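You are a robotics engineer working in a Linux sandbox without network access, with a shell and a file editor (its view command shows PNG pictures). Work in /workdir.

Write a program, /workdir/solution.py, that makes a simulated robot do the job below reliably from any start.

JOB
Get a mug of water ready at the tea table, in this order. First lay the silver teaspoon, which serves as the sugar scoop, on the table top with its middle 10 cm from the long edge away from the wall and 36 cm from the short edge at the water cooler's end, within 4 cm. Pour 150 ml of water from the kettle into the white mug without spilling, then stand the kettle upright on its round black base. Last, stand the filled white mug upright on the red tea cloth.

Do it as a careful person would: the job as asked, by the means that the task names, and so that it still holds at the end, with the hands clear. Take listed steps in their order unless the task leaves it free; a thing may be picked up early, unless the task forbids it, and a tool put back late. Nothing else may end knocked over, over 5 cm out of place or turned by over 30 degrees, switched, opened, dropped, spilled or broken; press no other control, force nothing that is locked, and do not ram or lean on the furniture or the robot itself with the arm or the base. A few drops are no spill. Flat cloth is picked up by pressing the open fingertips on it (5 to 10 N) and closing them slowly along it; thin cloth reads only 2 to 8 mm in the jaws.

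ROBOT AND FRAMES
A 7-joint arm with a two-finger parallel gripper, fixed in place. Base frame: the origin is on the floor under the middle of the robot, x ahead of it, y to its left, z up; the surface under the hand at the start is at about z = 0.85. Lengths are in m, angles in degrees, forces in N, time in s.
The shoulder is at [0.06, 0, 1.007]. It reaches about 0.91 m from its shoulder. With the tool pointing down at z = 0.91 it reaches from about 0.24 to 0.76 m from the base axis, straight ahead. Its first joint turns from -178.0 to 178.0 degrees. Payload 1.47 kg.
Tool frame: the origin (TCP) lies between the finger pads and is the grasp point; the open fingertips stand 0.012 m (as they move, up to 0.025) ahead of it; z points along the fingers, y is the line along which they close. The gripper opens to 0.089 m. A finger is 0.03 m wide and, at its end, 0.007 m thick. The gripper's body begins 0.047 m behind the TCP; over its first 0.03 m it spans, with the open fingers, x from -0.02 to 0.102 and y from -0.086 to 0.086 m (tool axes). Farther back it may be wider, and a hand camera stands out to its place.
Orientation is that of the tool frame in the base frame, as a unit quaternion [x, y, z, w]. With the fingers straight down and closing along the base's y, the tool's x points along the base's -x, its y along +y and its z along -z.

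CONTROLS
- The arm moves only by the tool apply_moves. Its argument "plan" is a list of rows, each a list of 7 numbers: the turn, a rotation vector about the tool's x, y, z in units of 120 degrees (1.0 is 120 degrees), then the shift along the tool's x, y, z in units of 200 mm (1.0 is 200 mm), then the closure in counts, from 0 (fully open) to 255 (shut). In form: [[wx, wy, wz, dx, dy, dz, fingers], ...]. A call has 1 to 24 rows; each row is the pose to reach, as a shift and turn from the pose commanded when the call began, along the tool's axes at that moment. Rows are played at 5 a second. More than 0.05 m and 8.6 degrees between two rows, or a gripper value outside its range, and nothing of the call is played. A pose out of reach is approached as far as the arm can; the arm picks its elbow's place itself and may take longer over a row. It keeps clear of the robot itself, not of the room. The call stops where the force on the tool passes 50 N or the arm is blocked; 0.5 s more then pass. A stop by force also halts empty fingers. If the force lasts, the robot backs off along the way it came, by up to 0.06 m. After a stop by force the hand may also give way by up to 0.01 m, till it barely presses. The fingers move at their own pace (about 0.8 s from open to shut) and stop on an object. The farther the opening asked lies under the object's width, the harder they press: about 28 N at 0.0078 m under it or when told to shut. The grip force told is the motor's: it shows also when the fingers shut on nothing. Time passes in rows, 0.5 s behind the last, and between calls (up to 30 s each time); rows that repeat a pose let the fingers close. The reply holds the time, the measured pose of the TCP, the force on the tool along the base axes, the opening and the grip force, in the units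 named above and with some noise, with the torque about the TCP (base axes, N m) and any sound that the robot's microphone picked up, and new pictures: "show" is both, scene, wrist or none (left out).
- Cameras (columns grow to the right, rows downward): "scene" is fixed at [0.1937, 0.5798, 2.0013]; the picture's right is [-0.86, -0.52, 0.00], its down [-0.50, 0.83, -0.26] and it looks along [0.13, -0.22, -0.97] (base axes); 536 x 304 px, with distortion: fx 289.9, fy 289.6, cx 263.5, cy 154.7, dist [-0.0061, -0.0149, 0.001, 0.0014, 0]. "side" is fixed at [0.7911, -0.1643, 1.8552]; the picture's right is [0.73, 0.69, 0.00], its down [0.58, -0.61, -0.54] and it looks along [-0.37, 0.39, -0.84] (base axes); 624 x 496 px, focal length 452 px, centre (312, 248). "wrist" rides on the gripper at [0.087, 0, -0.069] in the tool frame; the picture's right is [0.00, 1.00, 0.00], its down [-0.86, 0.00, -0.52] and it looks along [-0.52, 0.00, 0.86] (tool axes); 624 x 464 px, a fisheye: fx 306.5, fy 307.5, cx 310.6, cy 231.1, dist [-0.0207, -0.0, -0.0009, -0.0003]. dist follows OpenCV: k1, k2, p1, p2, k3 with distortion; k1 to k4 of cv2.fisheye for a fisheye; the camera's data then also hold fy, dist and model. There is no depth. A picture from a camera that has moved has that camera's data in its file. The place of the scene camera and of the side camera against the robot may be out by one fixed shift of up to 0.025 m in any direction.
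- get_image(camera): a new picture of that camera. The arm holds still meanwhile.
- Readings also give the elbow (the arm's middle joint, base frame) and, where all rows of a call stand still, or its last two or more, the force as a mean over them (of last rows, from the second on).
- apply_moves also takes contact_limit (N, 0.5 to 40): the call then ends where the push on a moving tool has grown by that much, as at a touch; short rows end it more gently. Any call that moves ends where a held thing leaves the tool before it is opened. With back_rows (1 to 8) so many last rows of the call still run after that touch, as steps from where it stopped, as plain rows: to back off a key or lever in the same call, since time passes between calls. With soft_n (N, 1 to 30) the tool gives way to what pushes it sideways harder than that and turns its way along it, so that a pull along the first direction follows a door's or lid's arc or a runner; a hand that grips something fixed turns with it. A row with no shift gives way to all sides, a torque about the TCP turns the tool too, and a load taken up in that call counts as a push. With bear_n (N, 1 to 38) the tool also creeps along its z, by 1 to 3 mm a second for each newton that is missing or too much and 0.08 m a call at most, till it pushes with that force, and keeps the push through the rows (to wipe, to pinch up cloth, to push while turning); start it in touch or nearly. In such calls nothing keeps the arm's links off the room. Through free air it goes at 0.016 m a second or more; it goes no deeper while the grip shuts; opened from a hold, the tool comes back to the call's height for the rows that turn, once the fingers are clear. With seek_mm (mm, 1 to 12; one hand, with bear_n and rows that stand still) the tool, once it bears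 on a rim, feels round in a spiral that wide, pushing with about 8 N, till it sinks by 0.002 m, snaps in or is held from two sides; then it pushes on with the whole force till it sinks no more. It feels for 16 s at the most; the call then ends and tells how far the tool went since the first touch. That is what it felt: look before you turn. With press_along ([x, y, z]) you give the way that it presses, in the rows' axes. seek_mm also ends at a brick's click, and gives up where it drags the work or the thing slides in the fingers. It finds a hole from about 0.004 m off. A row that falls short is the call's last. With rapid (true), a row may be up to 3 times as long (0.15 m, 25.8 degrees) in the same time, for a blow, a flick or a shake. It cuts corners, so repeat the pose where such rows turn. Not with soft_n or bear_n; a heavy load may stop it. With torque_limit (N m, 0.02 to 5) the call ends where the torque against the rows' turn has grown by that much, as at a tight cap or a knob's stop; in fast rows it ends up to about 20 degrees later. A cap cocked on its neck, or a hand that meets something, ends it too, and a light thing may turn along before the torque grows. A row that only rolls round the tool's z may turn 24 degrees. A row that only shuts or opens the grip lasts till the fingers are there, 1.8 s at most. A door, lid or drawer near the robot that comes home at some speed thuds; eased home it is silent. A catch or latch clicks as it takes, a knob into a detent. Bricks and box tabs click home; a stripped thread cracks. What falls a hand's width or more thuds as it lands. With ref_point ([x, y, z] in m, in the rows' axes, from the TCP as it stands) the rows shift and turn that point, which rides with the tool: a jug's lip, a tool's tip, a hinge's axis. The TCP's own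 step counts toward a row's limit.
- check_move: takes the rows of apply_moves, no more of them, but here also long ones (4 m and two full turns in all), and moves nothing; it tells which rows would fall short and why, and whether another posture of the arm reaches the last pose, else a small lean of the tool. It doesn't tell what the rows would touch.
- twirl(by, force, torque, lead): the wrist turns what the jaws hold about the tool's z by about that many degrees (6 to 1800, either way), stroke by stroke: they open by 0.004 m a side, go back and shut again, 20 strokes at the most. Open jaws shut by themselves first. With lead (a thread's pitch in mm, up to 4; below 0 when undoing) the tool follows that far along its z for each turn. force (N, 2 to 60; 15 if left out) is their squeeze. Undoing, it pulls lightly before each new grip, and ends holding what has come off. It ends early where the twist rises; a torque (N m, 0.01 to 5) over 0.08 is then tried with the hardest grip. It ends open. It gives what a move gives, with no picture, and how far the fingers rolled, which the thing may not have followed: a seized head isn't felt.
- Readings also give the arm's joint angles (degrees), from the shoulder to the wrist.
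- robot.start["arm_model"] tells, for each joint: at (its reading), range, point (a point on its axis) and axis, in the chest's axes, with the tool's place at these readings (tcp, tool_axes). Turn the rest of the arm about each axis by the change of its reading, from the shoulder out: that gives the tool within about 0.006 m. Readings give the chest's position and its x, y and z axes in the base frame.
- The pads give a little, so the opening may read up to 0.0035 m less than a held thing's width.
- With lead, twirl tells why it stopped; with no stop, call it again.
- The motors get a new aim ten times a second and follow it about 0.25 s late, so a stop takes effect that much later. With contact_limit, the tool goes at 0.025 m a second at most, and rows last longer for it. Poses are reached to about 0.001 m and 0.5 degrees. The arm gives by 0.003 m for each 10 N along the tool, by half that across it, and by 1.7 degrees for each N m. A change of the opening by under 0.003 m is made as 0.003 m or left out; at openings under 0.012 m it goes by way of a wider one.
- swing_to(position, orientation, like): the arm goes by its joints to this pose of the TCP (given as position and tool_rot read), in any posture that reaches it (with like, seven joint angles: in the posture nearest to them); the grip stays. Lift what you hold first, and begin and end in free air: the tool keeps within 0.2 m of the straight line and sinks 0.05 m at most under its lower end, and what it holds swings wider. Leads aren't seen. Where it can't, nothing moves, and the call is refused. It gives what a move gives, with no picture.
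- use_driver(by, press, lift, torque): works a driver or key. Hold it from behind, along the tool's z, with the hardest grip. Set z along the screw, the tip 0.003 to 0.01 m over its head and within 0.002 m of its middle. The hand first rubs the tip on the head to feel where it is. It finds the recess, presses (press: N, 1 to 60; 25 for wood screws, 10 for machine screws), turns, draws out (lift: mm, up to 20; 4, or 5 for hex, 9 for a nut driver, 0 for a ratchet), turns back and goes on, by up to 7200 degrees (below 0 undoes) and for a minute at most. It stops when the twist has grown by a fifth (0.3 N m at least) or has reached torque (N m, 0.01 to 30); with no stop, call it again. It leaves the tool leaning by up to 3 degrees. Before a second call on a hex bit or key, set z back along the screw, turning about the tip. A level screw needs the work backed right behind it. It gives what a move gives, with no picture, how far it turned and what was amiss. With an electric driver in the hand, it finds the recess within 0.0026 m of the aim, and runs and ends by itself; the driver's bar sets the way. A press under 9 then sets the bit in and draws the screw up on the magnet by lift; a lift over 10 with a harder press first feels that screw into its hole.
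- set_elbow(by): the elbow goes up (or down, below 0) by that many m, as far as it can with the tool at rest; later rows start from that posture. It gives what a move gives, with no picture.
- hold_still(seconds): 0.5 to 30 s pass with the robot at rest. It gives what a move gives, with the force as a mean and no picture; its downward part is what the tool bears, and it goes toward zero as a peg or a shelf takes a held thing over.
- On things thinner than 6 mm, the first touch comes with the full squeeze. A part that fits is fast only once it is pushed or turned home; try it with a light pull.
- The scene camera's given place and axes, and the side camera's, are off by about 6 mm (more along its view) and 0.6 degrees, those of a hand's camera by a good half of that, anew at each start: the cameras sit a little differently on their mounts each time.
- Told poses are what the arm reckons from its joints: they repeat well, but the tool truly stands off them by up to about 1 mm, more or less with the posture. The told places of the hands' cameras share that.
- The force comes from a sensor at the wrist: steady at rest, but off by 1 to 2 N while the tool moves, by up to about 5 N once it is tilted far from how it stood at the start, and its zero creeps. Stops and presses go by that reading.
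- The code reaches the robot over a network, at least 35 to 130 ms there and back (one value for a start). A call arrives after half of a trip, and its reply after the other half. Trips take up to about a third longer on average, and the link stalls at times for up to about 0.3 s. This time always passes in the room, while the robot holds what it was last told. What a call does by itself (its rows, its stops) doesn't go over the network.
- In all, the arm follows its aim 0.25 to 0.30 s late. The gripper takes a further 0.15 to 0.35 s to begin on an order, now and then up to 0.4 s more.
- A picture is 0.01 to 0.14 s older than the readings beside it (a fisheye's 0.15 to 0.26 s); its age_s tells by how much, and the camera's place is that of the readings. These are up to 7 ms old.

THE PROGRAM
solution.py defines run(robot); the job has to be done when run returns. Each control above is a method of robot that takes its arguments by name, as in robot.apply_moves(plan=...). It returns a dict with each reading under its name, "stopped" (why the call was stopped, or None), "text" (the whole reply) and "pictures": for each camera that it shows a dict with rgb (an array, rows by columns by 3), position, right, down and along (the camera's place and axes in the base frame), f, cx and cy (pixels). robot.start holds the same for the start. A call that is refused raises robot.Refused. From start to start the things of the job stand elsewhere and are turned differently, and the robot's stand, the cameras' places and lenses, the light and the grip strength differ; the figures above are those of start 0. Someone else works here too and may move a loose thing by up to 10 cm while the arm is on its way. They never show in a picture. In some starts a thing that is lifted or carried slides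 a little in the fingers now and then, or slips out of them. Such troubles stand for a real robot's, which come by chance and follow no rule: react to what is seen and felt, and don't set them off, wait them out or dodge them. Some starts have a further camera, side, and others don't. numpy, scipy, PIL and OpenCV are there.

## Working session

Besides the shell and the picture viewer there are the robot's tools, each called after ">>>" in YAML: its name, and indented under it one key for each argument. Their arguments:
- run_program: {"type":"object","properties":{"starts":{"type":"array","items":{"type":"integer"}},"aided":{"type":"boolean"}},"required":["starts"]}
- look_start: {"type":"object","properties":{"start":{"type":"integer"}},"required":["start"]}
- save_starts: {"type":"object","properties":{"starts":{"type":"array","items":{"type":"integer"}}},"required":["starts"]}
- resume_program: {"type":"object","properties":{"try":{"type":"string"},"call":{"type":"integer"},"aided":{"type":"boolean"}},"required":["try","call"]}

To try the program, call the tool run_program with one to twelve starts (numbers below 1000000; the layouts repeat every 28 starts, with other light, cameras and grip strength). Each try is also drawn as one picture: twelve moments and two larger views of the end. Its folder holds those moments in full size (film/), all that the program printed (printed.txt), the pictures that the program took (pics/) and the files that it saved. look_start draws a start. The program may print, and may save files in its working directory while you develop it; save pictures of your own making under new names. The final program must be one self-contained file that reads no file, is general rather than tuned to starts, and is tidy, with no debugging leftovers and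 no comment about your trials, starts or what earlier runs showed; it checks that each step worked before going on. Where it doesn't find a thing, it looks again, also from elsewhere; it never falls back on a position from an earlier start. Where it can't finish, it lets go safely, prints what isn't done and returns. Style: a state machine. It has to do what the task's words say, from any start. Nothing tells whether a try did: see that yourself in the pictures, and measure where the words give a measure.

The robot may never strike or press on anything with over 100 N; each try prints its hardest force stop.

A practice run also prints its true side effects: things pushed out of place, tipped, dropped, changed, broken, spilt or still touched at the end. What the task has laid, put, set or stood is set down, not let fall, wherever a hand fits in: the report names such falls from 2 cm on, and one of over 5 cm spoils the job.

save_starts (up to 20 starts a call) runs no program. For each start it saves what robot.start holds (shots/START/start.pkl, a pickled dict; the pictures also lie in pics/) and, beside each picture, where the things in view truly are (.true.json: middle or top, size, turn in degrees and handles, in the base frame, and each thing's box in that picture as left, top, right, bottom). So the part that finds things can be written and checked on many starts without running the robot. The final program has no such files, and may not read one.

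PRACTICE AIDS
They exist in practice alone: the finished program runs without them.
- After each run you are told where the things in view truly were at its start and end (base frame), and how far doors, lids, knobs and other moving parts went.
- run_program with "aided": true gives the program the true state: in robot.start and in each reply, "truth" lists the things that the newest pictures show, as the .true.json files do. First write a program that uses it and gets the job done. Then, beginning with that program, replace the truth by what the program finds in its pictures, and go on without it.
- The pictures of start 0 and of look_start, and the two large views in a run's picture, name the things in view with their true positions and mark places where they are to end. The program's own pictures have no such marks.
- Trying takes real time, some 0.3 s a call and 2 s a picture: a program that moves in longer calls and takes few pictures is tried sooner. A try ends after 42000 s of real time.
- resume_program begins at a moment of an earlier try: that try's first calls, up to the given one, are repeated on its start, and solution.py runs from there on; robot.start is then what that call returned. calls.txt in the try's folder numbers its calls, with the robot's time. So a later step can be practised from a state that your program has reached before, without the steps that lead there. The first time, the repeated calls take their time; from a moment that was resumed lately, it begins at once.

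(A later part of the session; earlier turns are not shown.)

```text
   in hand [16. -3. 17.] err lip [-1. -1. -7.] foot [ 6. 26. -2.]
>> seat_kettle call 68 t 120.6
   sight above base q1.00 shift 1 err 1,-1/0
   in hand [15. -8. 15.] err lip [ 2. -6.  3.] foot [ -3. -16.   1.]
   touch kettle True z 1.4
   seated [ 3. -2. 16.] tilt 0
>> survey call 77 t 144.6
   found spoon 1,-0/-1 mug -1,-2/0 kettle 1,2/0 base 1,-1/0 cloth ? others 3 
>> take_mug call 85 t 159.3
   sight close mug q0.81 shift 1 err -2,-2/0
   sight between mug q0.50 shift 0 err -2,-2/0
   touch mug True z -5.9
   MUG weight 4.52  (sd 0.04, drift 0.06)
>> set_mug call 135 t 220.6
   touch mug True z 2.8
>> survey call 140 t 233.2
   found spoon 4,2/-1 mug 0,-2/0 kettle 1,2/-0 base 1,-1/0 cloth ? others 3 
Done, with about 150 ml of water in the mug.
calls 146 sim 241.3 cpu 20 wall 6602

start 91: the program ran to its end; ended at 253 s after 144 calls; force stops 0; side effects: none; picture: runs/018_start91/film.png
truly, at the start (base frame, m): teaspoon middle [0.538, 0.234, 0.951], turned -135.0 degrees; tea table top top [0.569, 0.357, 0.85], turned -45.0 degrees; kettle middle [0.497, 0.505, 0.948], turned -135.0 degrees; mug middle [0.525, 0.221, 0.897], turned -135.0 degrees; kettle base middle [0.344, 0.646, 0.861], turned -45.0 degrees; tea cloth middle [0.717, 0.078, 0.851], its own corners [[0.573, 0.089, 0.851], [0.727, -0.063, 0.851], [0.855, 0.064, 0.851], [0.701, 0.216, 0.851]], 100% lying open; kettle lid middle [0.518, 0.524, 1.049], turned to -0.0 degrees (shut 0.0, open 82.0)
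truly, at the end (base frame, m): teaspoon middle [0.409, 0.341, 0.857], turned -149.0 degrees; tea table top top [0.569, 0.357, 0.85], turned -45.0 degrees; kettle middle [0.328, 0.625, 0.964], turned -127.0 degrees; mug middle [0.709, 0.069, 0.898], turned -135.0 degrees; kettle base middle [0.344, 0.646, 0.861], turned -45.0 degrees; tea cloth middle [0.717, 0.078, 0.851], its own corners [[0.573, 0.089, 0.851], [0.727, -0.063, 0.851], [0.855, 0.064, 0.851], [0.701, 0.216, 0.851]], 100% lying open; kettle lid middle [0.345, 0.647, 1.065], turned to -0.0 degrees (shut 0.0, open 82.0)
truly, parts that move: kettle lid turns from 0 (shut) to 82 (open) degrees: -0 at the start, -0 to -0 on the way, -0 at the end; kettle switch turns from 0 (shut) to 14 (open) degrees: -0 at the start, -0 to -0 on the way, 0 at the end; water cooler cold paddle turns from 0 (shut) to 22 (open) degrees: -0 at the start, -0 to -0 on the way, -0 at the end
MOST_PENDING 120
>> survey call 0 t 0.0
   found spoon -2,2/-0 mug -2,1/0 kettle 1,3/-0 base -1,1/0 cloth ? others 3 
>> take_spoon call 9 t 12.2
   sight close spoon q0.81 shift 1 err -1,2/1
   sight between spoon q0.81 shift 3 err -3,-0/-0
>> lay_spoon call 16 t 28.0
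   touch spoon True z 0.5
>> survey call 21 t 39.1
   found spoon -1,3/0 mug -2,1/0 kettle 1,4/-0 base -1,1/0 cloth ? others 3 
>> take_kettle call 28 t 50.6
   swing off [-1.  0.  0. -0.  0.  0.  0.]
   [text] 33 out of reach, approached as far as the arm can: row 1
   sight lift q0.63 shift 6 err 2,-2/-2
   sight lift q0.86 shift 1 err 2,-1/-0
   in hand [  0. -13.   0.] err lip [-1.  1.  1.] foot [-2. -4.  0.]
   weight 13.05 slope 7
>> pour call 42 t 79.0
   in hand [  5. -21.   4.] err lip [-2.  3. -6.] foot [ 5.  6. -3.]
   sight above mug q0.92 shift 1 err -2,1/0
   in hand [ 1. -5.  5.] err lip [1. 1. 3.] foot [ -3. -14.   2.]
   sight above mug q0.79 shift 0 err -2,1/0
   in hand [ 8. -1.  9.] err lip [-1. -8. -6.] foot [ 5.  2. -3.]
   m t102.50 tilt 76.89 true 75.8 load 12.820 gone 13 pend 24
   m t103.70 tilt 76.89 true 75.8 load 12.770 gone 12 pend 7
   m t106.20 tilt 80.46 true 79.1 load 12.340 gone 55 pend 59
   m t107.30 tilt 80.46 true 79.1 load 12.120 gone 80 pend 39
   m t109.20 tilt 82.27 true 80.3 load 11.810 gone 116 pend 51
   m t110.30 tilt 82.27 true 80.3 load 11.680 gone 129 pend 29
   m t111.40 tilt 82.27 true 80.3 load 11.560 gone 141 pend 20
   m t112.50 tilt 82.27 true 80.3 load 11.490 gone 148 pend 13
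   poured 151 onset 75.2
   in hand [  9. -10.   4.] err lip [1. 2. 0.] foot [-0. -2.  0.]
>> seat_kettle call 66 t 119.4
   sight above base q1.00 shift 1 err -0,2/0
   in hand [  8. -13.   5.] err lip [ 0. -0.  0.] foot [ 0. -5.  0.]
   touch kettle True z 1.2
   seated [ 1.  1. 16.] tilt 0
>> survey call 74 t 140.4
   found spoon -1,3/1 mug -2,1/0 kettle -0,3/-1 base -1,1/0 cloth ? others 3 
>> take_mug call 81 t 153.0
   sight close mug q0.92 shift 2 err -1,-1/0
   sight between mug q0.40 shift 1 err -0,-0/0
   touch mug True z -5.8
   MUG weight 4.36  (sd 0.05, drift -0.12)
>> set_mug call 132 t 226.2
   touch mug True z 3.6
>> survey call 137 t 238.4
   found spoon -1,4/0 mug -1,1/0 kettle -0,4/-1 base -1,1/0 cloth ? others 3 
Done, with about 151 ml of water in the mug.
calls 144 sim 252.4 cpu 25 wall 7000

start 108: the program ran to its end; ended at 281 s after 167 calls; force stops 0; side effects: none; picture: runs/018_start108/film.png
truly, at the start (base frame, m): teaspoon middle [0.521, 0.222, 0.951], turned -135.0 degrees; tea table top top [0.498, 0.357, 0.85], turned -45.0 degrees; kettle middle [0.48, 0.494, 0.948], turned -135.0 degrees; mug middle [0.508, 0.209, 0.897], turned -135.0 degrees; kettle base middle [0.218, 0.58, 0.861], turned -177.0 degrees; tea cloth middle [0.646, 0.078, 0.851], its own corners [[0.502, 0.089, 0.851], [0.656, -0.063, 0.851], [0.784, 0.064, 0.851], [0.63, 0.216, 0.851]], 100% lying open
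truly, at the end (base frame, m): teaspoon middle [0.339, 0.34, 0.857], turned -166.0 degrees; tea table top top [0.498, 0.357, 0.85], turned -45.0 degrees; kettle middle [0.204, 0.557, 0.964], turned -121.0 degrees; mug middle [0.636, 0.068, 0.898], turned -135.0 degrees; kettle base middle [0.218, 0.58, 0.861], turned -177.0 degrees; tea cloth middle [0.644, 0.079, 0.851], its own corners [[0.5, 0.091, 0.851], [0.653, -0.061, 0.851], [0.782, 0.064, 0.851], [0.629, 0.216, 0.851]], 100% lying open; kettle lid middle [0.219, 0.581, 1.065], turned to -0.0 degrees (shut 0.0, open 82.0); kettle switch middle [0.109, 0.586, 0.888], turned to 0.0 degrees (shut 0.0, open 14.0)
truly, parts that move: kettle lid turns from 0 (shut) to 82 (open) degrees: -0 at the start, -0 to -0 on the way, -0 at the end; kettle switch turns from 0 (shut) to 14 (open) degrees: -0 at the start, -0 to -0 on the way, 0 at the end
1.9
   found spoon 7,3/1 mug 1,0/0 kettle 3,2/-0 base 2,1/0 cloth ? others 3 
>> take_kettle call 28 t 52.8
   swing off [ 0.  0. -0. -0. -0.  0. -0.]
   sight lift q0.66 shift 3 err 2,-0/-1
   sight lift q0.70 shift 2 err 1,1/0
   in hand [-1. -8. -1.] err lip [-2.  3.  2.] foot [-2. -3.  2.]
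   weight 13.47 slope 7
>> pour call 41 t 80.7
   in hand [-0. -8. -1.] err lip [-1.  6.  3.] foot [-3. -2.  2.]
   sight above mug q0.91 shift 0 err 1,0/0
   in hand [-1. -0.  0.] err lip [-0.  3.  3.] foot [-2. -4.  2.]
   sight above mug q0.84 shift 1 err 0,1/0
   in hand [-0.  0.  0.] err lip [-0.  2.  1.] foot [-0. -4.  1.]
   m t100.00 tilt 75.26 true 74.7 load 12.540 gone 15 pend 25
   m t101.00 tilt 75.26 true 74.7 load 12.450 gone 24 pend 19
   m t103.30 tilt 78.89 true 78.6 load 11.820 gone 72 pend 70
   m t104.30 tilt 78.89 true 78.6 load 11.580 gone 98 pend 47
   m t106.20 tilt 79.56 true 78.6 load 11.610 gone 128 pend 32
   m t107.20 tilt 79.56 true 78.6 load 11.500 gone 139 pend 22
   m t108.30 tilt 79.56 true 78.6 load 11.400 gone 148 pend 16
   poured 153 onset 73.6
   in hand [-1.  0.  0.] err lip [-1.  4.  3.] foot [-4. -4.  3.]
>> seat_kettle call 64 t 115.3
   sight above base q1.00 shift 1 err 2,2/0
   in hand [-1. -1.  1.] err lip [-1.  3.  2.] foot [-2. -2.  1.]
   touch kettle True z 2.5
   seated [ 0.  1. 16.] tilt 0
>> survey call 72 t 133.4
   found spoon 3,3/0 mug 1,1/0 kettle 3,3/-0 base 2,1/0 cloth ? others 3 
>> take_mug call 79 t 145.9
   sight close mug q0.75 shift 1 err 1,0/0
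   sight between mug q0.55 shift 0 err 1,-0/0
   touch mug True z -5.9
   MUG weight 4.42  (sd 0.11, drift 0.05)
>> set_mug call 129 t 207.9
   touch mug True z 12.6
SET_MUG: the mug came down on something
>> recover call 132 t 214.5
   touch mug True z 15.2
   touch mug True z 188.0
>> survey call 138 t 226.0
   found spoon -202,226/119 mug 1,-0/0 kettle 3,3/-0 base 2,1/0 cloth ? others 3 
>> take_spoon call 144 t 234.3
>> make_room call 144 t 234.3
MAKE_ROOM: there is no room to work
>> recover call 144 t 234.3
>> survey call 144 t 234.3
   found spoon 3,3/1 mug 2,-0/0 kettle 3,3/-0 base 2,1/0 cloth ? others 3 
>> take_mug call 150 t 245.8
   sight close mug q0.75 shift 1 err 2,-1/0
   sight between mug q0.60 shift 0 err 2,-1/0
>> set_mug call 156 t 260.7
   touch mug True z 1.2
>> survey call 161 t 272.6
   found spoon 7,3/0 mug 2,-0/0 kettle 3,3/-0 base 2,1/0 cloth ? others 3 
Done, with about 153 ml of water in the mug.
calls 167 sim 280.9 cpu 29 wall 6567
```

```bash
cd /workdir; ls; ls runs | tail -20; mkdir -p data; for d in runs/018_*; do b=$(basename $d); [ -d data/$b ] || cp -r $d data/; done; ls data; du -sh data; df -h . | tail -1; wc -l src/*.py dev/*.py
```

```text
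__pycache__
build.sh
data
dev
pics
runs
shots
solution.py
src
src_old
start0
014_start74
014_start76
015_start76
016_start76
017_start57
017_start58
017_start63
017_start65
018_start100
018_start106
018_start108
018_start110
018_start84
018_start85
018_start86
018_start91
018_start93
018_start96
018_start97
018_start99
013_start57
013_start58
013_start63
013_start65
013_start66
013_start68
013_start69
013_start71
013_start72
013_start74
013_start76
013_start82
014_start57
014_start58
014_start63
014_start65
014_start66
014_start68
014_start71
014_start72
014_start74
014_start76
018_start100
018_start106
018_start108
018_start110
018_start84
018_start85
018_start86
018_start91
018_start93
018_start96
018_start97
018_start99
421M	data
/dev/vda        252G  2.7G   79G   4% /
   159 src/a_head.py
   198 src/b_a_views.py
    80 src/b_b_shapes.py
   149 src/b_c_find.py
   471 src/c_plan.py
   166 src/d_arm.py
   170 src/d_eyes.py
   330 src/e_job.py
    35 src/w_world.py
    47 dev/calib.py
    40 dev/cam.py
     8 dev/common.py
    47 dev/diag.py
    19 dev/dry.py
    26 dev/ds.py
    30 dev/e1.py
    26 dev/e2.py
    29 dev/e3.py
    52 dev/e4.py
     5 dev/e5.py
     9 dev/f1.py
    26 dev/f2.py
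    18 dev/f3.py
    30 dev/f4.py
    13 dev/f5.py
    22 dev/f6.py
    10 dev/fm.py
    40 dev/fm2.py
    48 dev/fm3.py
    30 dev/g1.py
    15 dev/g2.py
    22 dev/h1.py
    24 dev/h2.py
    15 dev/h3.py
    24 dev/h4.py
     9 dev/h5.py
    20 dev/h6.py
    17 dev/h7.py
    21 dev/h8.py
    17 dev/ih.py
     9 dev/jl.py
    40 dev/km.py
    41 dev/lib0.py
    11 dev/list.py
    25 dev/m1.py
    12 dev/mont.py
     8 dev/mounts.py
    18 dev/n1.py
    25 dev/room.py
     4 dev/s1.py
    11 dev/s2.py
    19 dev/s3.py
     8 dev/s4.py
     7 dev/s5.py
     8 dev/s6.py
     9 dev/s7.py
    15 dev/sheet.py
    64 dev/spy.py
    17 dev/t2.py
    11 dev/t3.py
    16 dev/t4.py
     6 dev/t5.py
    22 dev/tdbg.py
    31 dev/tp.py
    35 dev/truth_eyes.py
    19 dev/ts.py
     8 dev/ts2.py
    10 dev/v1.py
     6 dev/vary.py
    76 dev/vs.py
    18 dev/weighmug.py
  3126 total
```

```bash
cd /workdir; cat build.sh; cat src/a_head.py src/w_world.py
```

```text
#!/bin/bash
# build.sh final | dev [extra files]
cd /workdir/src
mode=$1; shift
case $mode in
 final) cat a_head.py w_world.py b_*.py c_plan.py d_arm.py d_eyes.py e_job.py > ../solution.py;;
 dev) cat a_head.py w_world.py b_*.py c_plan.py d_arm.py d_eyes.py e_job.py ../dev/spy.py "${@/#/../dev/}" > ../solution.py;;
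 truth) cat a_head.py w_world.py c_plan.py d_arm.py e_job.py ../dev/truth_eyes.py ../dev/spy.py "${@/#/../dev/}" > ../solution.py;;
esac
python3 -m py_compile ../solution.py && wc -l ../solution.py
"""Get a mug of water ready at the tea table.

A state machine lays the teaspoon down, pours 150 ml from the kettle into the white mug, stands
the kettle on its base and stands the mug on the tea cloth.

Things are found by fitting their outlines in the hand camera's pictures. Moves are chosen from
candidates that are checked for reach and for clearance. The kettle is too heavy for a plain pinch
of its handle, so it is taken from the side, with one finger through the loop. The water is
metered by weight.

Units are m, rad, N and s. Points are in the robot's base frame unless said otherwise.
"""
import copy
import itertools
from collections import Counter, namedtuple
from enum import Enum, auto

import cv2
import numpy as np
from scipy.interpolate import PchipInterpolator
from scipy.ndimage import map_coordinates
from scipy.spatial.transform import Rotation, Slerp

DEG = np.pi / 180
UP = np.array([0.0, 0.0, 1.0])

# The job.
SPOON_FROM_FRONT, SPOON_FROM_COOLER = 0.10, 0.36
WATER_ML = 150.0
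ML_PER_N = 1000 / 9.81

# The furniture, in the table's frame: x away from the cooler, y toward the wall.
TABLE_Z = 0.85
TABLE_HALF = np.array([0.46, 0.225])
WALL_Y, BOARD_Y, BOARD_Z = 0.244, 0.230, 0.27
COOLER_X, COOLER_Y = -0.50, -0.10

# The things, each in its own frame: the origin under its middle, x toward its handle or bowl.
MUG_R, MUG_INNER_R, MUG_H = 0.040, 0.036, 0.0953
JAR_R, JAR_H = 0.054, 0.175
BASE_R, BASE_H, BASE_SEAT = 0.089, 0.0245, 0.016
KETTLE_R, LID_R, LID_H = 0.0775, 0.058, 0.199
HANDLE_R, COLLAR_R, COLLAR_AT = 0.0114, 0.0105, np.array([0.0574, 0, 0.179])
HANDLE_KNOTS = np.array([(x, 0, z) for x, z in (
    (0.066, 0.1792), (0.092, 0.1811), (0.1022, 0.179), (0.1133, 0.170), (0.118, 0.157),
    (0.1206, 0.121), (0.123, 0.077), (0.1173, 0.057), (0.1057, 0.0476), (0.089, 0.043))])
BAR = np.array([-np.sin(3 * DEG), 0, np.cos(3 * DEG)])
LIP, KETTLE_MIDDLE = np.array([-0.082, 0.0, 0.196]), np.array([0, 0, 0.07])
SPOON_BOWL, SPOON_SAG = np.array([0.0485, 0, 0]), 0.004
CLOTH_AREA = 0.038

# The hand, in the tool's frame.
FULL_OPENING, PAD_WIDTH = 0.089, 0.033
CAMERA_AT = np.array([0.087, 0.0, -0.069])
CAMERA_TILT = 31.1 * DEG


class Setback(Exception):
    """A step did not work out."""


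# ---------------------------------------------------------------------------------------------
# Geometry
# ---------------------------------------------------------------------------------------------

def unit(v):
    v = np.asarray(v, float)
    return v / (np.linalg.norm(v, axis=-1, keepdims=True) + 1e-12)


def wrap(angle):
    return (angle + np.pi) % (2 * np.pi) - np.pi


def heading(angle):
    """Level unit vectors at these azimuths."""
    return np.stack([np.cos(angle), np.sin(angle), np.zeros_like(angle)], -1)


def ring(radius, z, count):
    return radius * heading(np.arange(count) * 2 * np.pi / count) + z * UP


def turn(vector):
    return Rotation.from_rotvec(vector).as_matrix()


def turn_of(matrix):
    return Rotation.from_matrix(matrix).as_rotvec()


def axes(z, x):
    """The orientation with this z axis and its x axis as near to x as can be."""
    z = unit(z)
    x = unit(np.asarray(x, float) - np.dot(x, z) * z)
    return np.column_stack([x, np.cross(z, x), z])


class Pose:
    """A place p and an orientation R. With @ it acts on another pose or on points."""

    def __init__(self, p=(0, 0, 0), R=None):
        self.p = np.array(p, float)
        self.R = np.eye(3) if R is None else np.array(R, float)

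    @classmethod
    def upright(cls, x, y, yaw=0.0, z=TABLE_Z):
        return cls([x, y, z], turn(UP * yaw))

    def __matmul__(self, other):
        if isinstance(other, Pose):
            return Pose(self.p + self.R @ other.p, self.R @ other.R)
        return np.asarray(other, float) @ self.R.T + self.p

    def inverse(self):
        return Pose(-self.R.T @ self.p, self.R.T)

    def shifted(self, by):
        return Pose(self.p + by, self.R)

    def backed(self, by):
        return self.shifted(-by * self.R[:, 2])

    def at_height(self, z):
        return Pose([self.p[0], self.p[1], z], self.R)

    @property
    def yaw(self):
        return np.arctan2(self.R[1, 0], self.R[0, 0])

    @property
    def tilt(self):
        return np.arccos(np.clip(self.R[2, 2], -1, 1))


def apart(a, b):
    """The level distance between two poses."""
    return np.linalg.norm(a.p[:2] - b.p[:2])


def fingertip(opening):
    """How far the fingertips stand ahead of the TCP."""
    return 0.025 - 0.013 * (opening / FULL_OPENING) ** 2


def twist(a, b):
    """The turn about the vertical from pose a to pose b."""
    q = Rotation.from_matrix(b.R @ a.R.T).as_quat()
    return wrap(2 * np.arctan2(q[2], q[3]))


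def between(a, b, steps, spin=None):
    """Poses on the straight way from a to b, without a, turning by spin about the vertical."""
    spin = twist(a, b) if spin is None else spin
    part = np.arange(1, steps + 1)[:, None] / steps
    rest = turn_of(turn(-UP * spin) @ b.R @ a.R.T)
    turns = turn(part * spin * UP) @ turn(part * rest) @ a.R
    return [Pose(p, R) for p, R in zip(a.p + part * (b.p - a.p), turns)]


class World:
    """Where the things are, as last seen. others holds (pose, is a mug) for the bystanders."""

    def __init__(self):
        self.table = self.spoon = self.mug = self.kettle = self.base = self.cloth = None
        self.others = []

    @property
    def spoon_goal(self):
        return self.table @ [SPOON_FROM_COOLER - TABLE_HALF[0], SPOON_FROM_FRONT - TABLE_HALF[1], 0]

    @property
    def spoon_on_mug(self):
        return self.spoon.p[2] > TABLE_Z + MUG_H / 2

    @property
    def complete(self):
        return all((self.table, self.spoon, self.mug, self.kettle, self.base, self.cloth))

    @property
    def seat(self):
        return self.base.p + BASE_SEAT * UP

    @property
    def spoon_laid(self):
        return self.complete and np.linalg.norm(self.spoon.p - self.spoon_goal) < 0.032

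    @property
    def kettle_seated(self):
        return self.complete and np.linalg.norm(self.kettle.p - self.seat) < 0.012

    @property
    def mug_on_cloth(self):
        return self.complete and apart(self.mug, self.cloth) < 0.048
```

```bash
cd /workdir; cat src/c_plan.py
```

```text
# ---------------------------------------------------------------------------------------------
# Reach and clearance
# ---------------------------------------------------------------------------------------------

class Kinematics:
    """The arm as a chain of turning joints, worked out for many postures at once."""

    def __init__(self, start):
        model, chest = start["arm_model"], np.array(start["chest position"])
        self.home = np.radians(model["at"])
        self.range = np.radians(model["range"])
        self.range[3, 0] = 25 * DEG
        self.points = np.array(model["point"]) + chest
        self.axes = unit(model["axis"])
        self.cross = np.cross(np.eye(3)[None], self.axes[:, None])
        self.tool = Pose(np.array(model["tcp"]) + chest, np.array(model["tool_axes"]).T)
        self.shoulder = self.points[0]

    def forward(self, q):
        """The tool's places and orientations, and the joints' points and axes."""
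        R, p = np.tile(np.eye(3), (len(q), 1, 1)), np.zeros((len(q), 3))
        points, directions = [], []
        for j, angle in enumerate((q - self.home).T[:, :, None, None]):
            points.append(p + R @ self.points[j])
            directions.append(R @ self.axes[j])
            k = self.cross[j]
            R = R @ (np.eye(3) + np.sin(angle) * k + (1 - np.cos(angle)) * (k @ k))
            p = points[-1] - R @ self.points[j]
        return p + R @ self.tool.p, R @ self.tool.R, np.stack(points, 1), np.stack(directions, 1)

    def tool_at(self, posture):
        return Pose(*(part[0] for part in self.forward(posture[None])[:2]))

    def solve(self, q, places, turns, rounds, lift=0.0):
        """Postures near q for these tool poses, and how far they miss.

        Like the robot, it moves the joints as little as it can. With lift, the elbow rises.
        """
        for _ in range(rounds):
            p, R, points, directions = self.forward(q)
            error = np.hstack([places - p, 0.3 * turn_of(turns @ R.transpose(0, 2, 1))])
            J_t = np.concatenate([np.cross(directions, p[:, None] - points), 0.3 * directions], 2)
            J = J_t.transpose(0, 2, 1)
            inverse = J_t @ np.linalg.inv(J @ J_t + 2e-4 * np.eye(6))
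            ease = (-lift * q * [0, 0, 1, 0, 0, 0, 0])[..., None]
            step = (inverse @ (error[..., None] - J @ ease) + ease)[..., 0]
            q = q + step / np.maximum(1, np.abs(step).max(1, keepdims=True) / 0.4)
            if not lift:
                q = np.clip(q, *self.range.T)
        return q, np.linalg.norm(error, axis=1)

    def postures(self, poses):
        """Elbow-up postures for these tool poses."""
        places, turns = np.array([a.p for a in poses]), np.array([a.R for a in poses])
        wrists = places - 0.2 * turns[:, :, 2] - self.shoulder
        q = np.tile(np.radians([0, -5, 0, 105, 0, 70, 0]), (len(poses), 1))
        q[:, 0] = np.arctan2(wrists[:, 1], wrists[:, 0])
        left = Rotation.from_matrix(self.forward(q)[1].transpose(0, 2, 1) @ turns).as_quat()
        q[:, 6] = wrap(2 * np.arctan2(left[:, 2], left[:, 3]))
        q = self.solve(q, places, turns, 24, lift=0.2)[0]
        q[:, 6] = wrap(q[:, 6])
        return q

    def slack(self, q):
        """How far each posture is from a joint's limit and from the stretched arm."""
        return np.minimum(q - self.range[:, 0], self.range[:, 1] - q).min(1)


def hand_balls(opening):
    """The hand with its camera and the wrist as balls (x, y, z, radius) in the tool's frame."""
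    half, tip = opening / 2, fingertip(opening)
    balls = [(*CAMERA_AT, 0.024), (0.068, 0, -0.10, 0.012), (0.048, 0, -0.125, 0.014)]
    balls += [(0, 0, z, 0.045) for z in (-0.17, -0.21, -0.25)]
    for side in (-1, 1):
        balls += [(x, side * (half + 0.005), tip - back, 0.007)
                  for x in (-0.009, 0.009) for back in (0.007, 0.022, 0.037)]
        balls += [(0, side * (half + 0.022), tip - 0.055, 0.018),
                  (0, side * (0.6 * half + 0.036), -0.062, 0.016)]
        balls += [(0, side * y, z, r) for y, z, r in
                  ((0.026, -0.07, 0.025), (0.022, -0.10, 0.032), (0.014, -0.13, 0.038))]
    return np.array(balls)


def balls_of(points, radius):
    return np.column_stack([points, np.full(len(points), radius)])


def placed(pose, balls):
    return np.column_stack([pose @ balls[:, :3], balls[:, 3]])


KETTLE_HANDLE = balls_of([(x, 0, z) for x, z in (
    (0.07, 0.178), (0.09, 0.177), (0.11, 0.17), (0.119, 0.15), (0.12, 0.13), (0.121, 0.11),
    (0.122, 0.09), (0.123, 0.07), (0.12, 0.05), (0.10, 0.045))], 0.014)
KETTLE_FITTINGS = np.array([
    (-0.072, 0, 0.188, 0.011), (-0.06, 0, 0.172, 0.012), (-0.016, 0, 0.214, 0.014),
    (0.044, -0.076, 0.022, 0.009), (0.055, -0.095, 0.025, 0.016)])
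KETTLE_SHELL = np.vstack([KETTLE_HANDLE, KETTLE_FITTINGS] + [
    balls_of(ring(r, z, count), 0) for r, z, count in
    ((0.04, 0, 6), (KETTLE_R, 0, 20), (0.076, 0.05, 14), (0.071, 0.10, 14), (0.065, 0.15, 14),
     (0.06, 0.204, 12))])
MUG_HANDLE = np.array([(0.052, 0, 0.076, 0.01), (0.066, 0, 0.056, 0.013), (0.052, 0, 0.034, 0.01)])
MUG_SHELL = np.vstack([MUG_HANDLE] + [balls_of(ring(MUG_R, z, 14), 0) for z in (0, 0.05, MUG_H)])
SPOON_SHELL = np.array([(x, 0, 0.008, 0.006) for x in np.arange(-0.066, 0.02, 0.014)]
                       + [(0.038, 0, 0.008, 0.014), (0.056, 0, 0.01, 0.014)])
NO_LOAD = np.zeros((0, 4))
FOREARM, ELBOW_R = np.array([(0, 0.066), (0.07, 0.07), (0.15, 0.058), (0.25, 0.055)]), 0.08


class Obstacles:
    """The room and the things in it, less those named in without."""

    def __init__(self, world, without=()):
        self.to_table = world.table.inverse()
        self.wall = WALL_Y
        if world.base is not None:
            self.wall = max(WALL_Y, (self.to_table @ world.base.p)[1] + BASE_R)
        self.cones, balls = [], [NO_LOAD]
        shapes = {"kettle": (KETTLE_R + 0.002, LID_R + 0.002, 0.206, KETTLE_FITTINGS),
                  "mug": (MUG_R, MUG_R, MUG_H, MUG_HANDLE),
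                  "base": (BASE_R, BASE_R, BASE_H, NO_LOAD)}
        for name, (foot, head, height, extras) in shapes.items():
            pose = getattr(world, name)
            if pose is not None and name not in without:
                self.cones.append((pose.p, foot, head, height))
                balls.append(placed(pose, extras))
        for pose, is_mug in world.others:
            radius, height = (MUG_R, MUG_H) if is_mug else (JAR_R, JAR_H)
            self.cones.append((pose.p, radius, radius, height))
            balls.append(placed(pose, MUG_HANDLE if is_mug else NO_LOAD))
        if world.kettle is not None and "kettle" not in without:
            balls.append(placed(world.kettle, KETTLE_HANDLE))
        if world.spoon is not None and "spoon" not in without:
            balls.append(placed(world.spoon, SPOON_SHELL))
        self.balls = np.vstack(balls)

    def clearance(self, centres, radii):
        """The least gap between balls (..., n, 3) and the obstacles.

        The table top counts for big balls only, since fingertips and loads are meant to reach it.
        """
        x, y, z = np.moveaxis(self.to_table @ centres, -1, 0)
        gap = np.min([self.wall - y, corner_gap(BOARD_Y - y, BOARD_Z - z),
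                      corner_gap(x - COOLER_X, COOLER_Y - y),
                      corner_gap(z, -TABLE_HALF[1] - y) + (radii < 0.017)], 0)
        for foot_at, foot, head, height in self.cones:
            dx, dy, dz = np.moveaxis(centres - foot_at, -1, 0)
            radius = foot + (head - foot) * np.clip(dz / height, 0, 1)
            gap = np.minimum(gap, corner_gap(np.hypot(dx, dy) - radius, dz - height))
        square = (centres ** 2).sum(-1)
        for ball in self.balls:
            away = np.sqrt(np.abs(square - 2 * centres @ ball[:3] + ball[:3] @ ball[:3]))
            gap = np.minimum(gap, away - ball[3])
        return (gap - radii).min(-1)


def corner_gap(a, b):
    """The signed distance to the region where both a and b are below zero."""
    return np.where((a > 0) & (b > 0), np.hypot(a, b), np.maximum(a, b))


# ---------------------------------------------------------------------------------------------
# Choosing moves
# ---------------------------------------------------------------------------------------------

LOW_CARRY, HIGH_CARRY = 0.04, 0.13
LIP_BEHIND, LIP_ABOVE = 0.020, 0.019
STEEPEST_POUR = 92 * DEG
KETTLE_SAG = 8 * DEG
LEAST_ROOM = 0.008
PLAIN_POSTURE = np.radians([0, -15, 0, 88, 0, 103, 0])

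# How each thing is handled: the fingers' opening beside it and their widths on it, the length of
# the straight approach, its balls, and the choices of height, bow and offset when it is carried.
Handling = namedtuple("Handling", "opening widths approach shell heights bows offsets")
HANDLING = {
    "spoon": Handling(0.028, (0.003, 0.016), 0.09, SPOON_SHELL, (0.02, 0.125), (0,),
                      np.vstack([0 * UP, ring(0.011, 0, 5), ring(0.022, 0, 8)])),
    "kettle": Handling(0.046, (0.016, 0.040), 0.075, KETTLE_SHELL, (LOW_CARRY, HIGH_CARRY),
                       (0, 0.05, -0.05), [0 * UP]),
    "mug": Handling(FULL_OPENING, (0.068, 0.084), 0.10, MUG_SHELL, (0.016,), (0, 0.06, -0.06),
                    np.vstack([0 * UP, ring(0.025, 0, 4)]))}

Choice = namedtuple("Choice", "merit room posture plan")
NO_CHOICE = Choice(-np.inf, -np.inf, None, None)


def best_of(rooms, costs, postures, plans, enough=0.03):
    """The plan with most room, less its cost. Room beyond enough earns nothing."""
    merits = np.minimum(rooms, enough) - costs - 0.1 * (rooms < LEAST_ROOM)
    i = int(np.argmax(np.where(rooms > 0, merits, -np.inf)))
    return Choice(merits[i], rooms[i], postures[i], plans[i]) if rooms[i] > 0 else NO_CHOICE


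def loop_grip(side, slope):
    """The tool in the kettle's frame when it takes the handle's bar from one side."""
    R = axes([0, -side * np.cos(slope), -np.sin(slope)], UP)
    return Pose([0.119, 0, 0.138], turn([0, -3 * DEG, 0]) @ R)


def down_grip(at, lean, way):
    """A grip from above, closing along y, leaning toward x, with the camera at x times way."""
    return Pose(at, axes([-np.sin(lean), 0, -np.cos(lean)], [way, 0, 0]))


def sagged(grip):
    """What a loop grip becomes once the kettle hangs in it."""
    return Pose(grip.p, turn([0, KETTLE_SAG, 0]) @ grip.R)


LOOP_GRIPS = [loop_grip(side, slope * DEG) for slope in (7, 14, 25) for side in (1, -1)]
PINCH_GRIPS = [down_grip([0.104, 0, 0.188], lean * DEG, way)
               for lean, way in ((15, -1), (3, -1), (0, 1), (-20, 1), (-41, 1))]


class Pouring(namedtuple("Pouring", "mug yaw carry")):
    """A way to pour: with the kettle's handle toward yaw and its foot at first carry high."""

    def pose(self, tilt):
        """The kettle at this tilt, with its lip as low over the mug as its foot allows."""
        R = turn(UP * self.yaw) @ turn([0, -tilt, 0])
        foot = np.interp(tilt, [20 * DEG, 65 * DEG], [self.carry, 0.03])
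        height = max(MUG_H + LIP_ABOVE, LIP[2] * np.cos(tilt) + foot)
        behind = np.interp(tilt, [0, 40 * DEG], [0.075, LIP_BEHIND])
        return Pose(self.mug.p + behind * heading(self.yaw) + height * UP - R @ LIP, R)

    def path(self, first, last, steps=10):
        return [self.pose(tilt) for tilt in np.linspace(first, last, steps + 1)]


def carrying(start, end, spin, height, bow):
    """An upright thing's way at this height from above start to above end, bowed sideways."""
    first, last = start.at_height(TABLE_Z + height), end.at_height(TABLE_Z + height)
    aside = np.cross(UP, unit(last.p - first.p))
    return [first] + [a.shifted(bow * np.sin(np.pi * (i + 1) / 14) * aside)
                      for i, a in enumerate(between(first, last, 14, spin))]


class Planner:
    def __init__(self, kinematics, world):
        self.kin, self.world = kinematics, world

    def room_in(self, q, balls, obstacles):
        """The room that these postures leave round the forearm and the tool's balls."""
        p, R, joints, directions = self.kin.forward(q)
        hand = p[:, None] + balls[:, :3] @ R.transpose(0, 2, 1)
        along = directions[:, 4] * np.sign(np.sum(directions[:, 4] * (joints[:, 3] - joints[:, 5]),
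                                                  1, keepdims=True))
        forearm = joints[:, 5:6] + FOREARM[:, :1] * along[:, None]
        own = np.linalg.norm((hand - self.kin.shoulder)[..., :2], axis=-1).min(1) - 0.14
        return np.minimum(own, obstacles.clearance(np.hstack([hand, forearm, joints[:, 3:4]]),
                                                   np.r_[balls[:, 3], FOREARM[:, 1], ELBOW_R]))

    def rate(self, paths, opening, obstacles, posture=None, load=NO_LOAD):
        """For tool paths of equal length: the room that each leaves, and its last posture.

        A path that comes near the end of the arm's reach counts as leaving little room.
        """
        places = np.array([[a.p for a in path] for path in paths])
        turns = np.array([[a.R for a in path] for path in paths])
        q = (self.kin.postures([path[0] for path in paths]) if posture is None
             else np.broadcast_to(posture, (len(paths), 7)))
        balls, rooms = np.vstack([hand_balls(opening), load]), np.full(len(paths), np.inf)
        for p, R in zip(places.swapaxes(0, 1), turns.swapaxes(0, 1)):
            q, miss = self.kin.solve(q, p, R, 5)
            rooms = np.min([rooms, self.room_in(q, balls, obstacles),
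                            np.where(miss < 0.003, 0.009 + 0.03 * self.kin.slack(q), -1)], 0)
        return rooms, q

    def way_to(self, start, posture, goal, opening):
        """A free path of the empty hand to goal: straight if that leaves room, else over the top.

        A path that leaves the arm twisted has as little merit as a tight one.
        """
        inward = unit((self.kin.shoulder - (start.p + goal.p) / 2) * [1, 1, 0])
        paths, costs = [], []
        for level, pull, extra in itertools.product((0, 0.22, 0.30, 0.38), (0, 0.1), (0, 1)):
            spin = twist(start, goal)
            spin -= extra * np.copysign(2 * np.pi, spin)
            ends = [a.at_height(max(a.p[2], TABLE_Z + level)) for a in (start, goal)]
            across = [a.shifted(pull * inward * np.sin(np.pi * (i + 1) / 20))
                      for i, a in enumerate(between(*ends, 20, spin))]
            paths.append(between(start, ends[0], 4) + across + between(ends[1], goal, 4))
            costs.append(0.01 * level + 0.02 * pull + 0.001 * abs(spin))
        rooms, q = self.rate(paths, opening, Obstacles(self.world), posture)
        twisted = np.abs(q - self.kin.postures([goal])).max(1) > 75 * DEG
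        return best_of(rooms, costs + 0.1 * twisted, q, paths)

    def untangling(self, start, posture, goal, opening):
        """A path up into free air, from where the arm can swing to a plain posture, fit for goal.

        The plan is (the path, that posture).
        """
        inward = unit((self.kin.shoulder - self.world.table.p) * [1, 1, 0])
        plain = PLAIN_POSTURE.copy()
        plain[[0, 6]] = np.arctan2(-inward[1], -inward[0]), self.kin.postures([goal])[0, 6]
        paths, obstacles = [], Obstacles(self.world)
        for level, pull in itertools.product((0.28, 0.36, 0.44), (0, 0.08, 0.16)):
            top = start.at_height(TABLE_Z + level)
            paths.append(between(start, top, 5) + between(top, top.shifted(pull * inward), 4))
        rooms, q = self.rate(paths, opening, obstacles, posture)
        swings = np.array([self.room_in(np.linspace(end, plain, 24), hand_balls(opening),
                                        obstacles).min() for end in q])
        return best_of(np.minimum(rooms, swings - 0.02), -0.1 * np.minimum(swings, 0.1), q,
                       [(path, plain) for path in paths])

    def view(self, target, distances, slopes, azimuth):
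        """A tool pose from which the hand camera looks at target. Earlier choices are preferred."""
        poses, costs, ahead = [], [], heading(azimuth)
        for (i, distance), (j, slope) in itertools.product(enumerate(distances), enumerate(slopes)):
            pitch = slope - CAMERA_TILT
            R = axes(ahead * np.cos(pitch) - UP * np.sin(pitch), ahead + UP)
            along = ahead * np.cos(slope) - UP * np.sin(slope)
            poses.append(Pose(target - distance * along - R @ CAMERA_AT, R))
            costs.append(0.004 * (i + j))
        rooms, q = self.rate([[a] for a in poses], FULL_OPENING, Obstacles(self.world))
        return best_of(rooms - 0.02, np.array(costs), q, poses).plan

    def reach(self, name, grips, obstacles, world):
        """For each grip: the room on the way in to a thing, and the posture there."""
        how, thing = HANDLING[name], getattr(world, name)
        return self.rate([[(thing @ grip).backed(part * how.approach) for part in (1, 0.5, 0)]
                          for grip in grips], how.opening, obstacles)

    def haul(self, name, start, grip, posture, spot, world=None):
        """How to carry a thing to this spot and leave it there. The plan is its way."""
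        world, how = world or self.world, HANDLING[name]
        plans, costs = [], []
        for offset, spin, height, bow in itertools.product(
                how.offsets, np.arange(-210, 211, 15) * DEG, how.heights, how.bows):
            if TABLE_Z + height > spot[2] and (name == "kettle" or TABLE_Z + height > start.p[2] - 0.03):
                place = Pose(spot + offset, turn(UP * (start.yaw + spin)))
                plans.append(carrying(start, place, spin, height, bow) + [place])
                costs.append(0.6 * np.linalg.norm(offset) + 0.004 * abs(spin) + 0.08 * height
                             + 0.04 * abs(bow))
        obstacles = Obstacles(world, (name, "base") if name == "kettle" else (name,))
        rooms, q = self.rate([[a @ grip for a in way] for way in plans], how.opening, obstacles,
                             posture, placed(grip.inverse(), how.shell))
        leave, _ = self.rate([[(way[-1] @ grip).backed(how.approach)] for way in plans],
                             how.opening, obstacles, q)
        return best_of(np.minimum(rooms, leave), np.array(costs), q, plans)

    def grip_to_haul(self, name, grips, obstacles, spot, world):
        """The best of these grips to take a thing to the spot. The earlier ones are preferred."""
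        best = NO_CHOICE
        for i, (grip, room, q) in enumerate(zip(grips, *self.reach(name, grips, obstacles, world))):
            taking = best_of(np.array([room]), 0, [q], [grip])
            if taking.merit - 0.002 * i > best.merit:
                hauling = self.haul(name, getattr(world, name), grip, q, spot, world)
                merit = min(taking.merit, hauling.merit) - 0.002 * i
                if merit > best.merit:
                    best = Choice(merit, min(room, hauling.room), q, grip)
                if best.room > 0.022:
                    break
        return best

    def spoon_grip(self, world=None):
        """How to take the spoon by its middle, with the fingertips as low as it lies."""
        world = world or self.world
        grips = [down_grip(UP * (0.0005 + 0.015 * abs(np.sin(lean))), lean, way).backed(fingertip(0))
                 for lean in np.array([0, 14, -14]) * DEG for way in (-1, 1)]
        obstacles = Obstacles(world, ("spoon", "mug") if world.spoon_on_mug else ("spoon",))
        return self.grip_to_haul("spoon", grips, obstacles, world.spoon_goal, world)

    def mug_grip(self):
        """How to take the mug from above, round its body, clear of its handle."""
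        world = self.world
        grips = [Pose(R=turn(UP * (a + b) * DEG)) @ down_grip(UP * (MUG_H - 0.022), 0, -1)
                 for a in (0, 20, -20, 40, -40) for b in (180, 0)]
        return self.grip_to_haul("mug", grips, Obstacles(world, ("mug",)), world.cloth.p, world)

    def pour(self, kettle, grip, posture, world=None):
        """From which side to pour with the kettle. The plan is (a Pouring, the kettle's way)."""
        world = world or self.world
        plans, paths, costs = [], [], []
        for spin, height in itertools.product(np.arange(-195, 196, 15) * DEG,
                                              (LOW_CARRY, HIGH_CARRY)):
            pouring = Pouring(world.mug, kettle.yaw + spin, height)
            way = carrying(kettle, pouring.pose(0), spin, height, 0)
            tilting = pouring.path(0, STEEPEST_POUR)
            plans.append((pouring, way))
            paths.append([a @ grip for a in way + tilting + tilting[-3::-2]])
            costs.append(0.003 * abs(spin) + 0.12 * height)
        rooms, q = self.rate(paths, 0.024, Obstacles(world, ("kettle", "mug")), posture,
                             placed(grip.inverse(), KETTLE_SHELL))
        shells = np.array([[a @ KETTLE_SHELL[:, :3] for a in way] for _, way in plans])
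        past_mug = Obstacles(world, ("kettle",)).clearance(shells, KETTLE_SHELL[:, 3]).min(1)
        return best_of(np.minimum(rooms, past_mug), np.array(costs), q, plans)

    def kettle_grip(self, to_pour, world=None):
        """How to take the kettle so that it can pour and reach its base. Level grips come first."""
        world, best = world or self.world, NO_CHOICE
        reaches = self.reach("kettle", LOOP_GRIPS, Obstacles(world, ("kettle",)), world)
        for i, (grip, room, q) in enumerate(zip(LOOP_GRIPS, *reaches)):
            if i % 2 == 0 and best.room > 0.011:
                break
            stages, kettle = [best_of(np.array([room]), 0, [q], [grip])], world.kettle
            if to_pour and stages[-1].plan:
                stages.append(self.pour(kettle, grip, q, world))
                kettle = stages[-1].plan and stages[-1].plan[1][-1]
            if stages[-1].plan:
                stages.append(self.haul("kettle", kettle, sagged(grip), stages[-1].posture,
                                        world.seat, world))
            merits = [stage.merit for stage in stages]
            merit = min(merits) + np.mean(merits)
            if merit > best.merit:
                best = Choice(merit, min(stage.room for stage in stages), q, grip)
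        return best

    def kettle_places(self):
        """Free places for the kettle near where it stands, the nearest first, with their turns."""
        world, start = self.world, self.world.kettle
        things, steps = Obstacles(world, ("kettle",)), np.arange(-0.18, 0.181, 0.03)
        moves = sorted(itertools.product(steps, steps, np.arange(-180, 181, 30) * DEG),
                       key=lambda move: np.hypot(*move[:2]) + 0.04 * abs(move[2]))
        for dx, dy, spin in moves[1:]:
            end = Pose(start.p + world.table.R @ [dx, dy, 0], turn(UP * (start.yaw + spin)))
            shell = end @ KETTLE_SHELL[:, :3]
            crowds = np.linalg.norm(shell - world.spoon_goal, axis=1).min() < 0.085
            if (np.all(np.abs((world.table.inverse() @ end.p)[:2]) < TABLE_HALF - KETTLE_R - 0.02)
                    and things.clearance(shell, KETTLE_SHELL[:, 3]) > 0.025
                    and (world.spoon_laid or not crowds)):
                yield end.at_height(TABLE_Z), spin

    def kettle_move(self, end, spin, lifted):
        """How to get the kettle to end: lifted in a loop grip, or slid in a pinch from above.

        The plan is (the grip, the kettle's way).
        """
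        start, how = self.world.kettle, HANDLING["kettle"]
        things, halfway = Obstacles(self.world, ("kettle",)), Pose(end.p, start.R)
        if lifted:
            ways = [carrying(start, end, spin, height, 0) + [end] for height in how.heights]
        else:
            ways = [between(start, end, 12, spin),
                    between(start, halfway, 4) + between(halfway, end, 8, spin)]
        gaps = [things.clearance(np.array([a @ how.shell[:, :3] for a in way]), how.shell[:, 3]).min()
                for way in ([start], *ways)]
        ways = [way for way, gap in zip(ways, gaps[1:]) if gap > min(0.01, gaps[0] - 0.001)]
        plans = list(itertools.product(LOOP_GRIPS if lifted else PINCH_GRIPS, ways))
        if not plans:
            return NO_CHOICE
        rooms, q = self.rate([[(start @ grip).backed(how.approach)] + [a @ grip for a in [start] + way]
                              + [(end @ grip).backed(how.approach)] for grip, way in plans],
                             how.opening, things)
        return best_of(rooms + (0 if lifted else 0.006), 0.001 * np.arange(len(plans)), q, plans)

    def kettle_shift(self):
        """How to shift the kettle to where the job can be done. It is slid only if it must be."""
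        world, best, tried = self.world, NO_CHOICE, []
        lifted = self.reach("kettle", LOOP_GRIPS, Obstacles(world, ("kettle",)), world)[0].max() > LEAST_ROOM
        for end, spin in self.kettle_places():
            if any(apart(end, a) < 0.05 and abs(wrap(end.yaw - a.yaw)) < 0.1 for a in tried):
                continue
            move = self.kettle_move(end, spin, lifted)
            if move.room < LEAST_ROOM:
                continue
            tried.append(end)
            after, room = copy.copy(world), move.room
            after.kettle = end
            if not world.spoon_laid:
                room = min(room, self.spoon_grip(after).room)
                after.spoon = Pose(world.spoon_goal, world.spoon.R)
            if room > best.room:
                room = min(room, self.kettle_grip(True, after).room)
            if room > max(best.room, 0):
                best = move._replace(room=room)
            if best.room > min(0.016, move.room - 0.001) or len(tried) > 15:
                break
        return best
```

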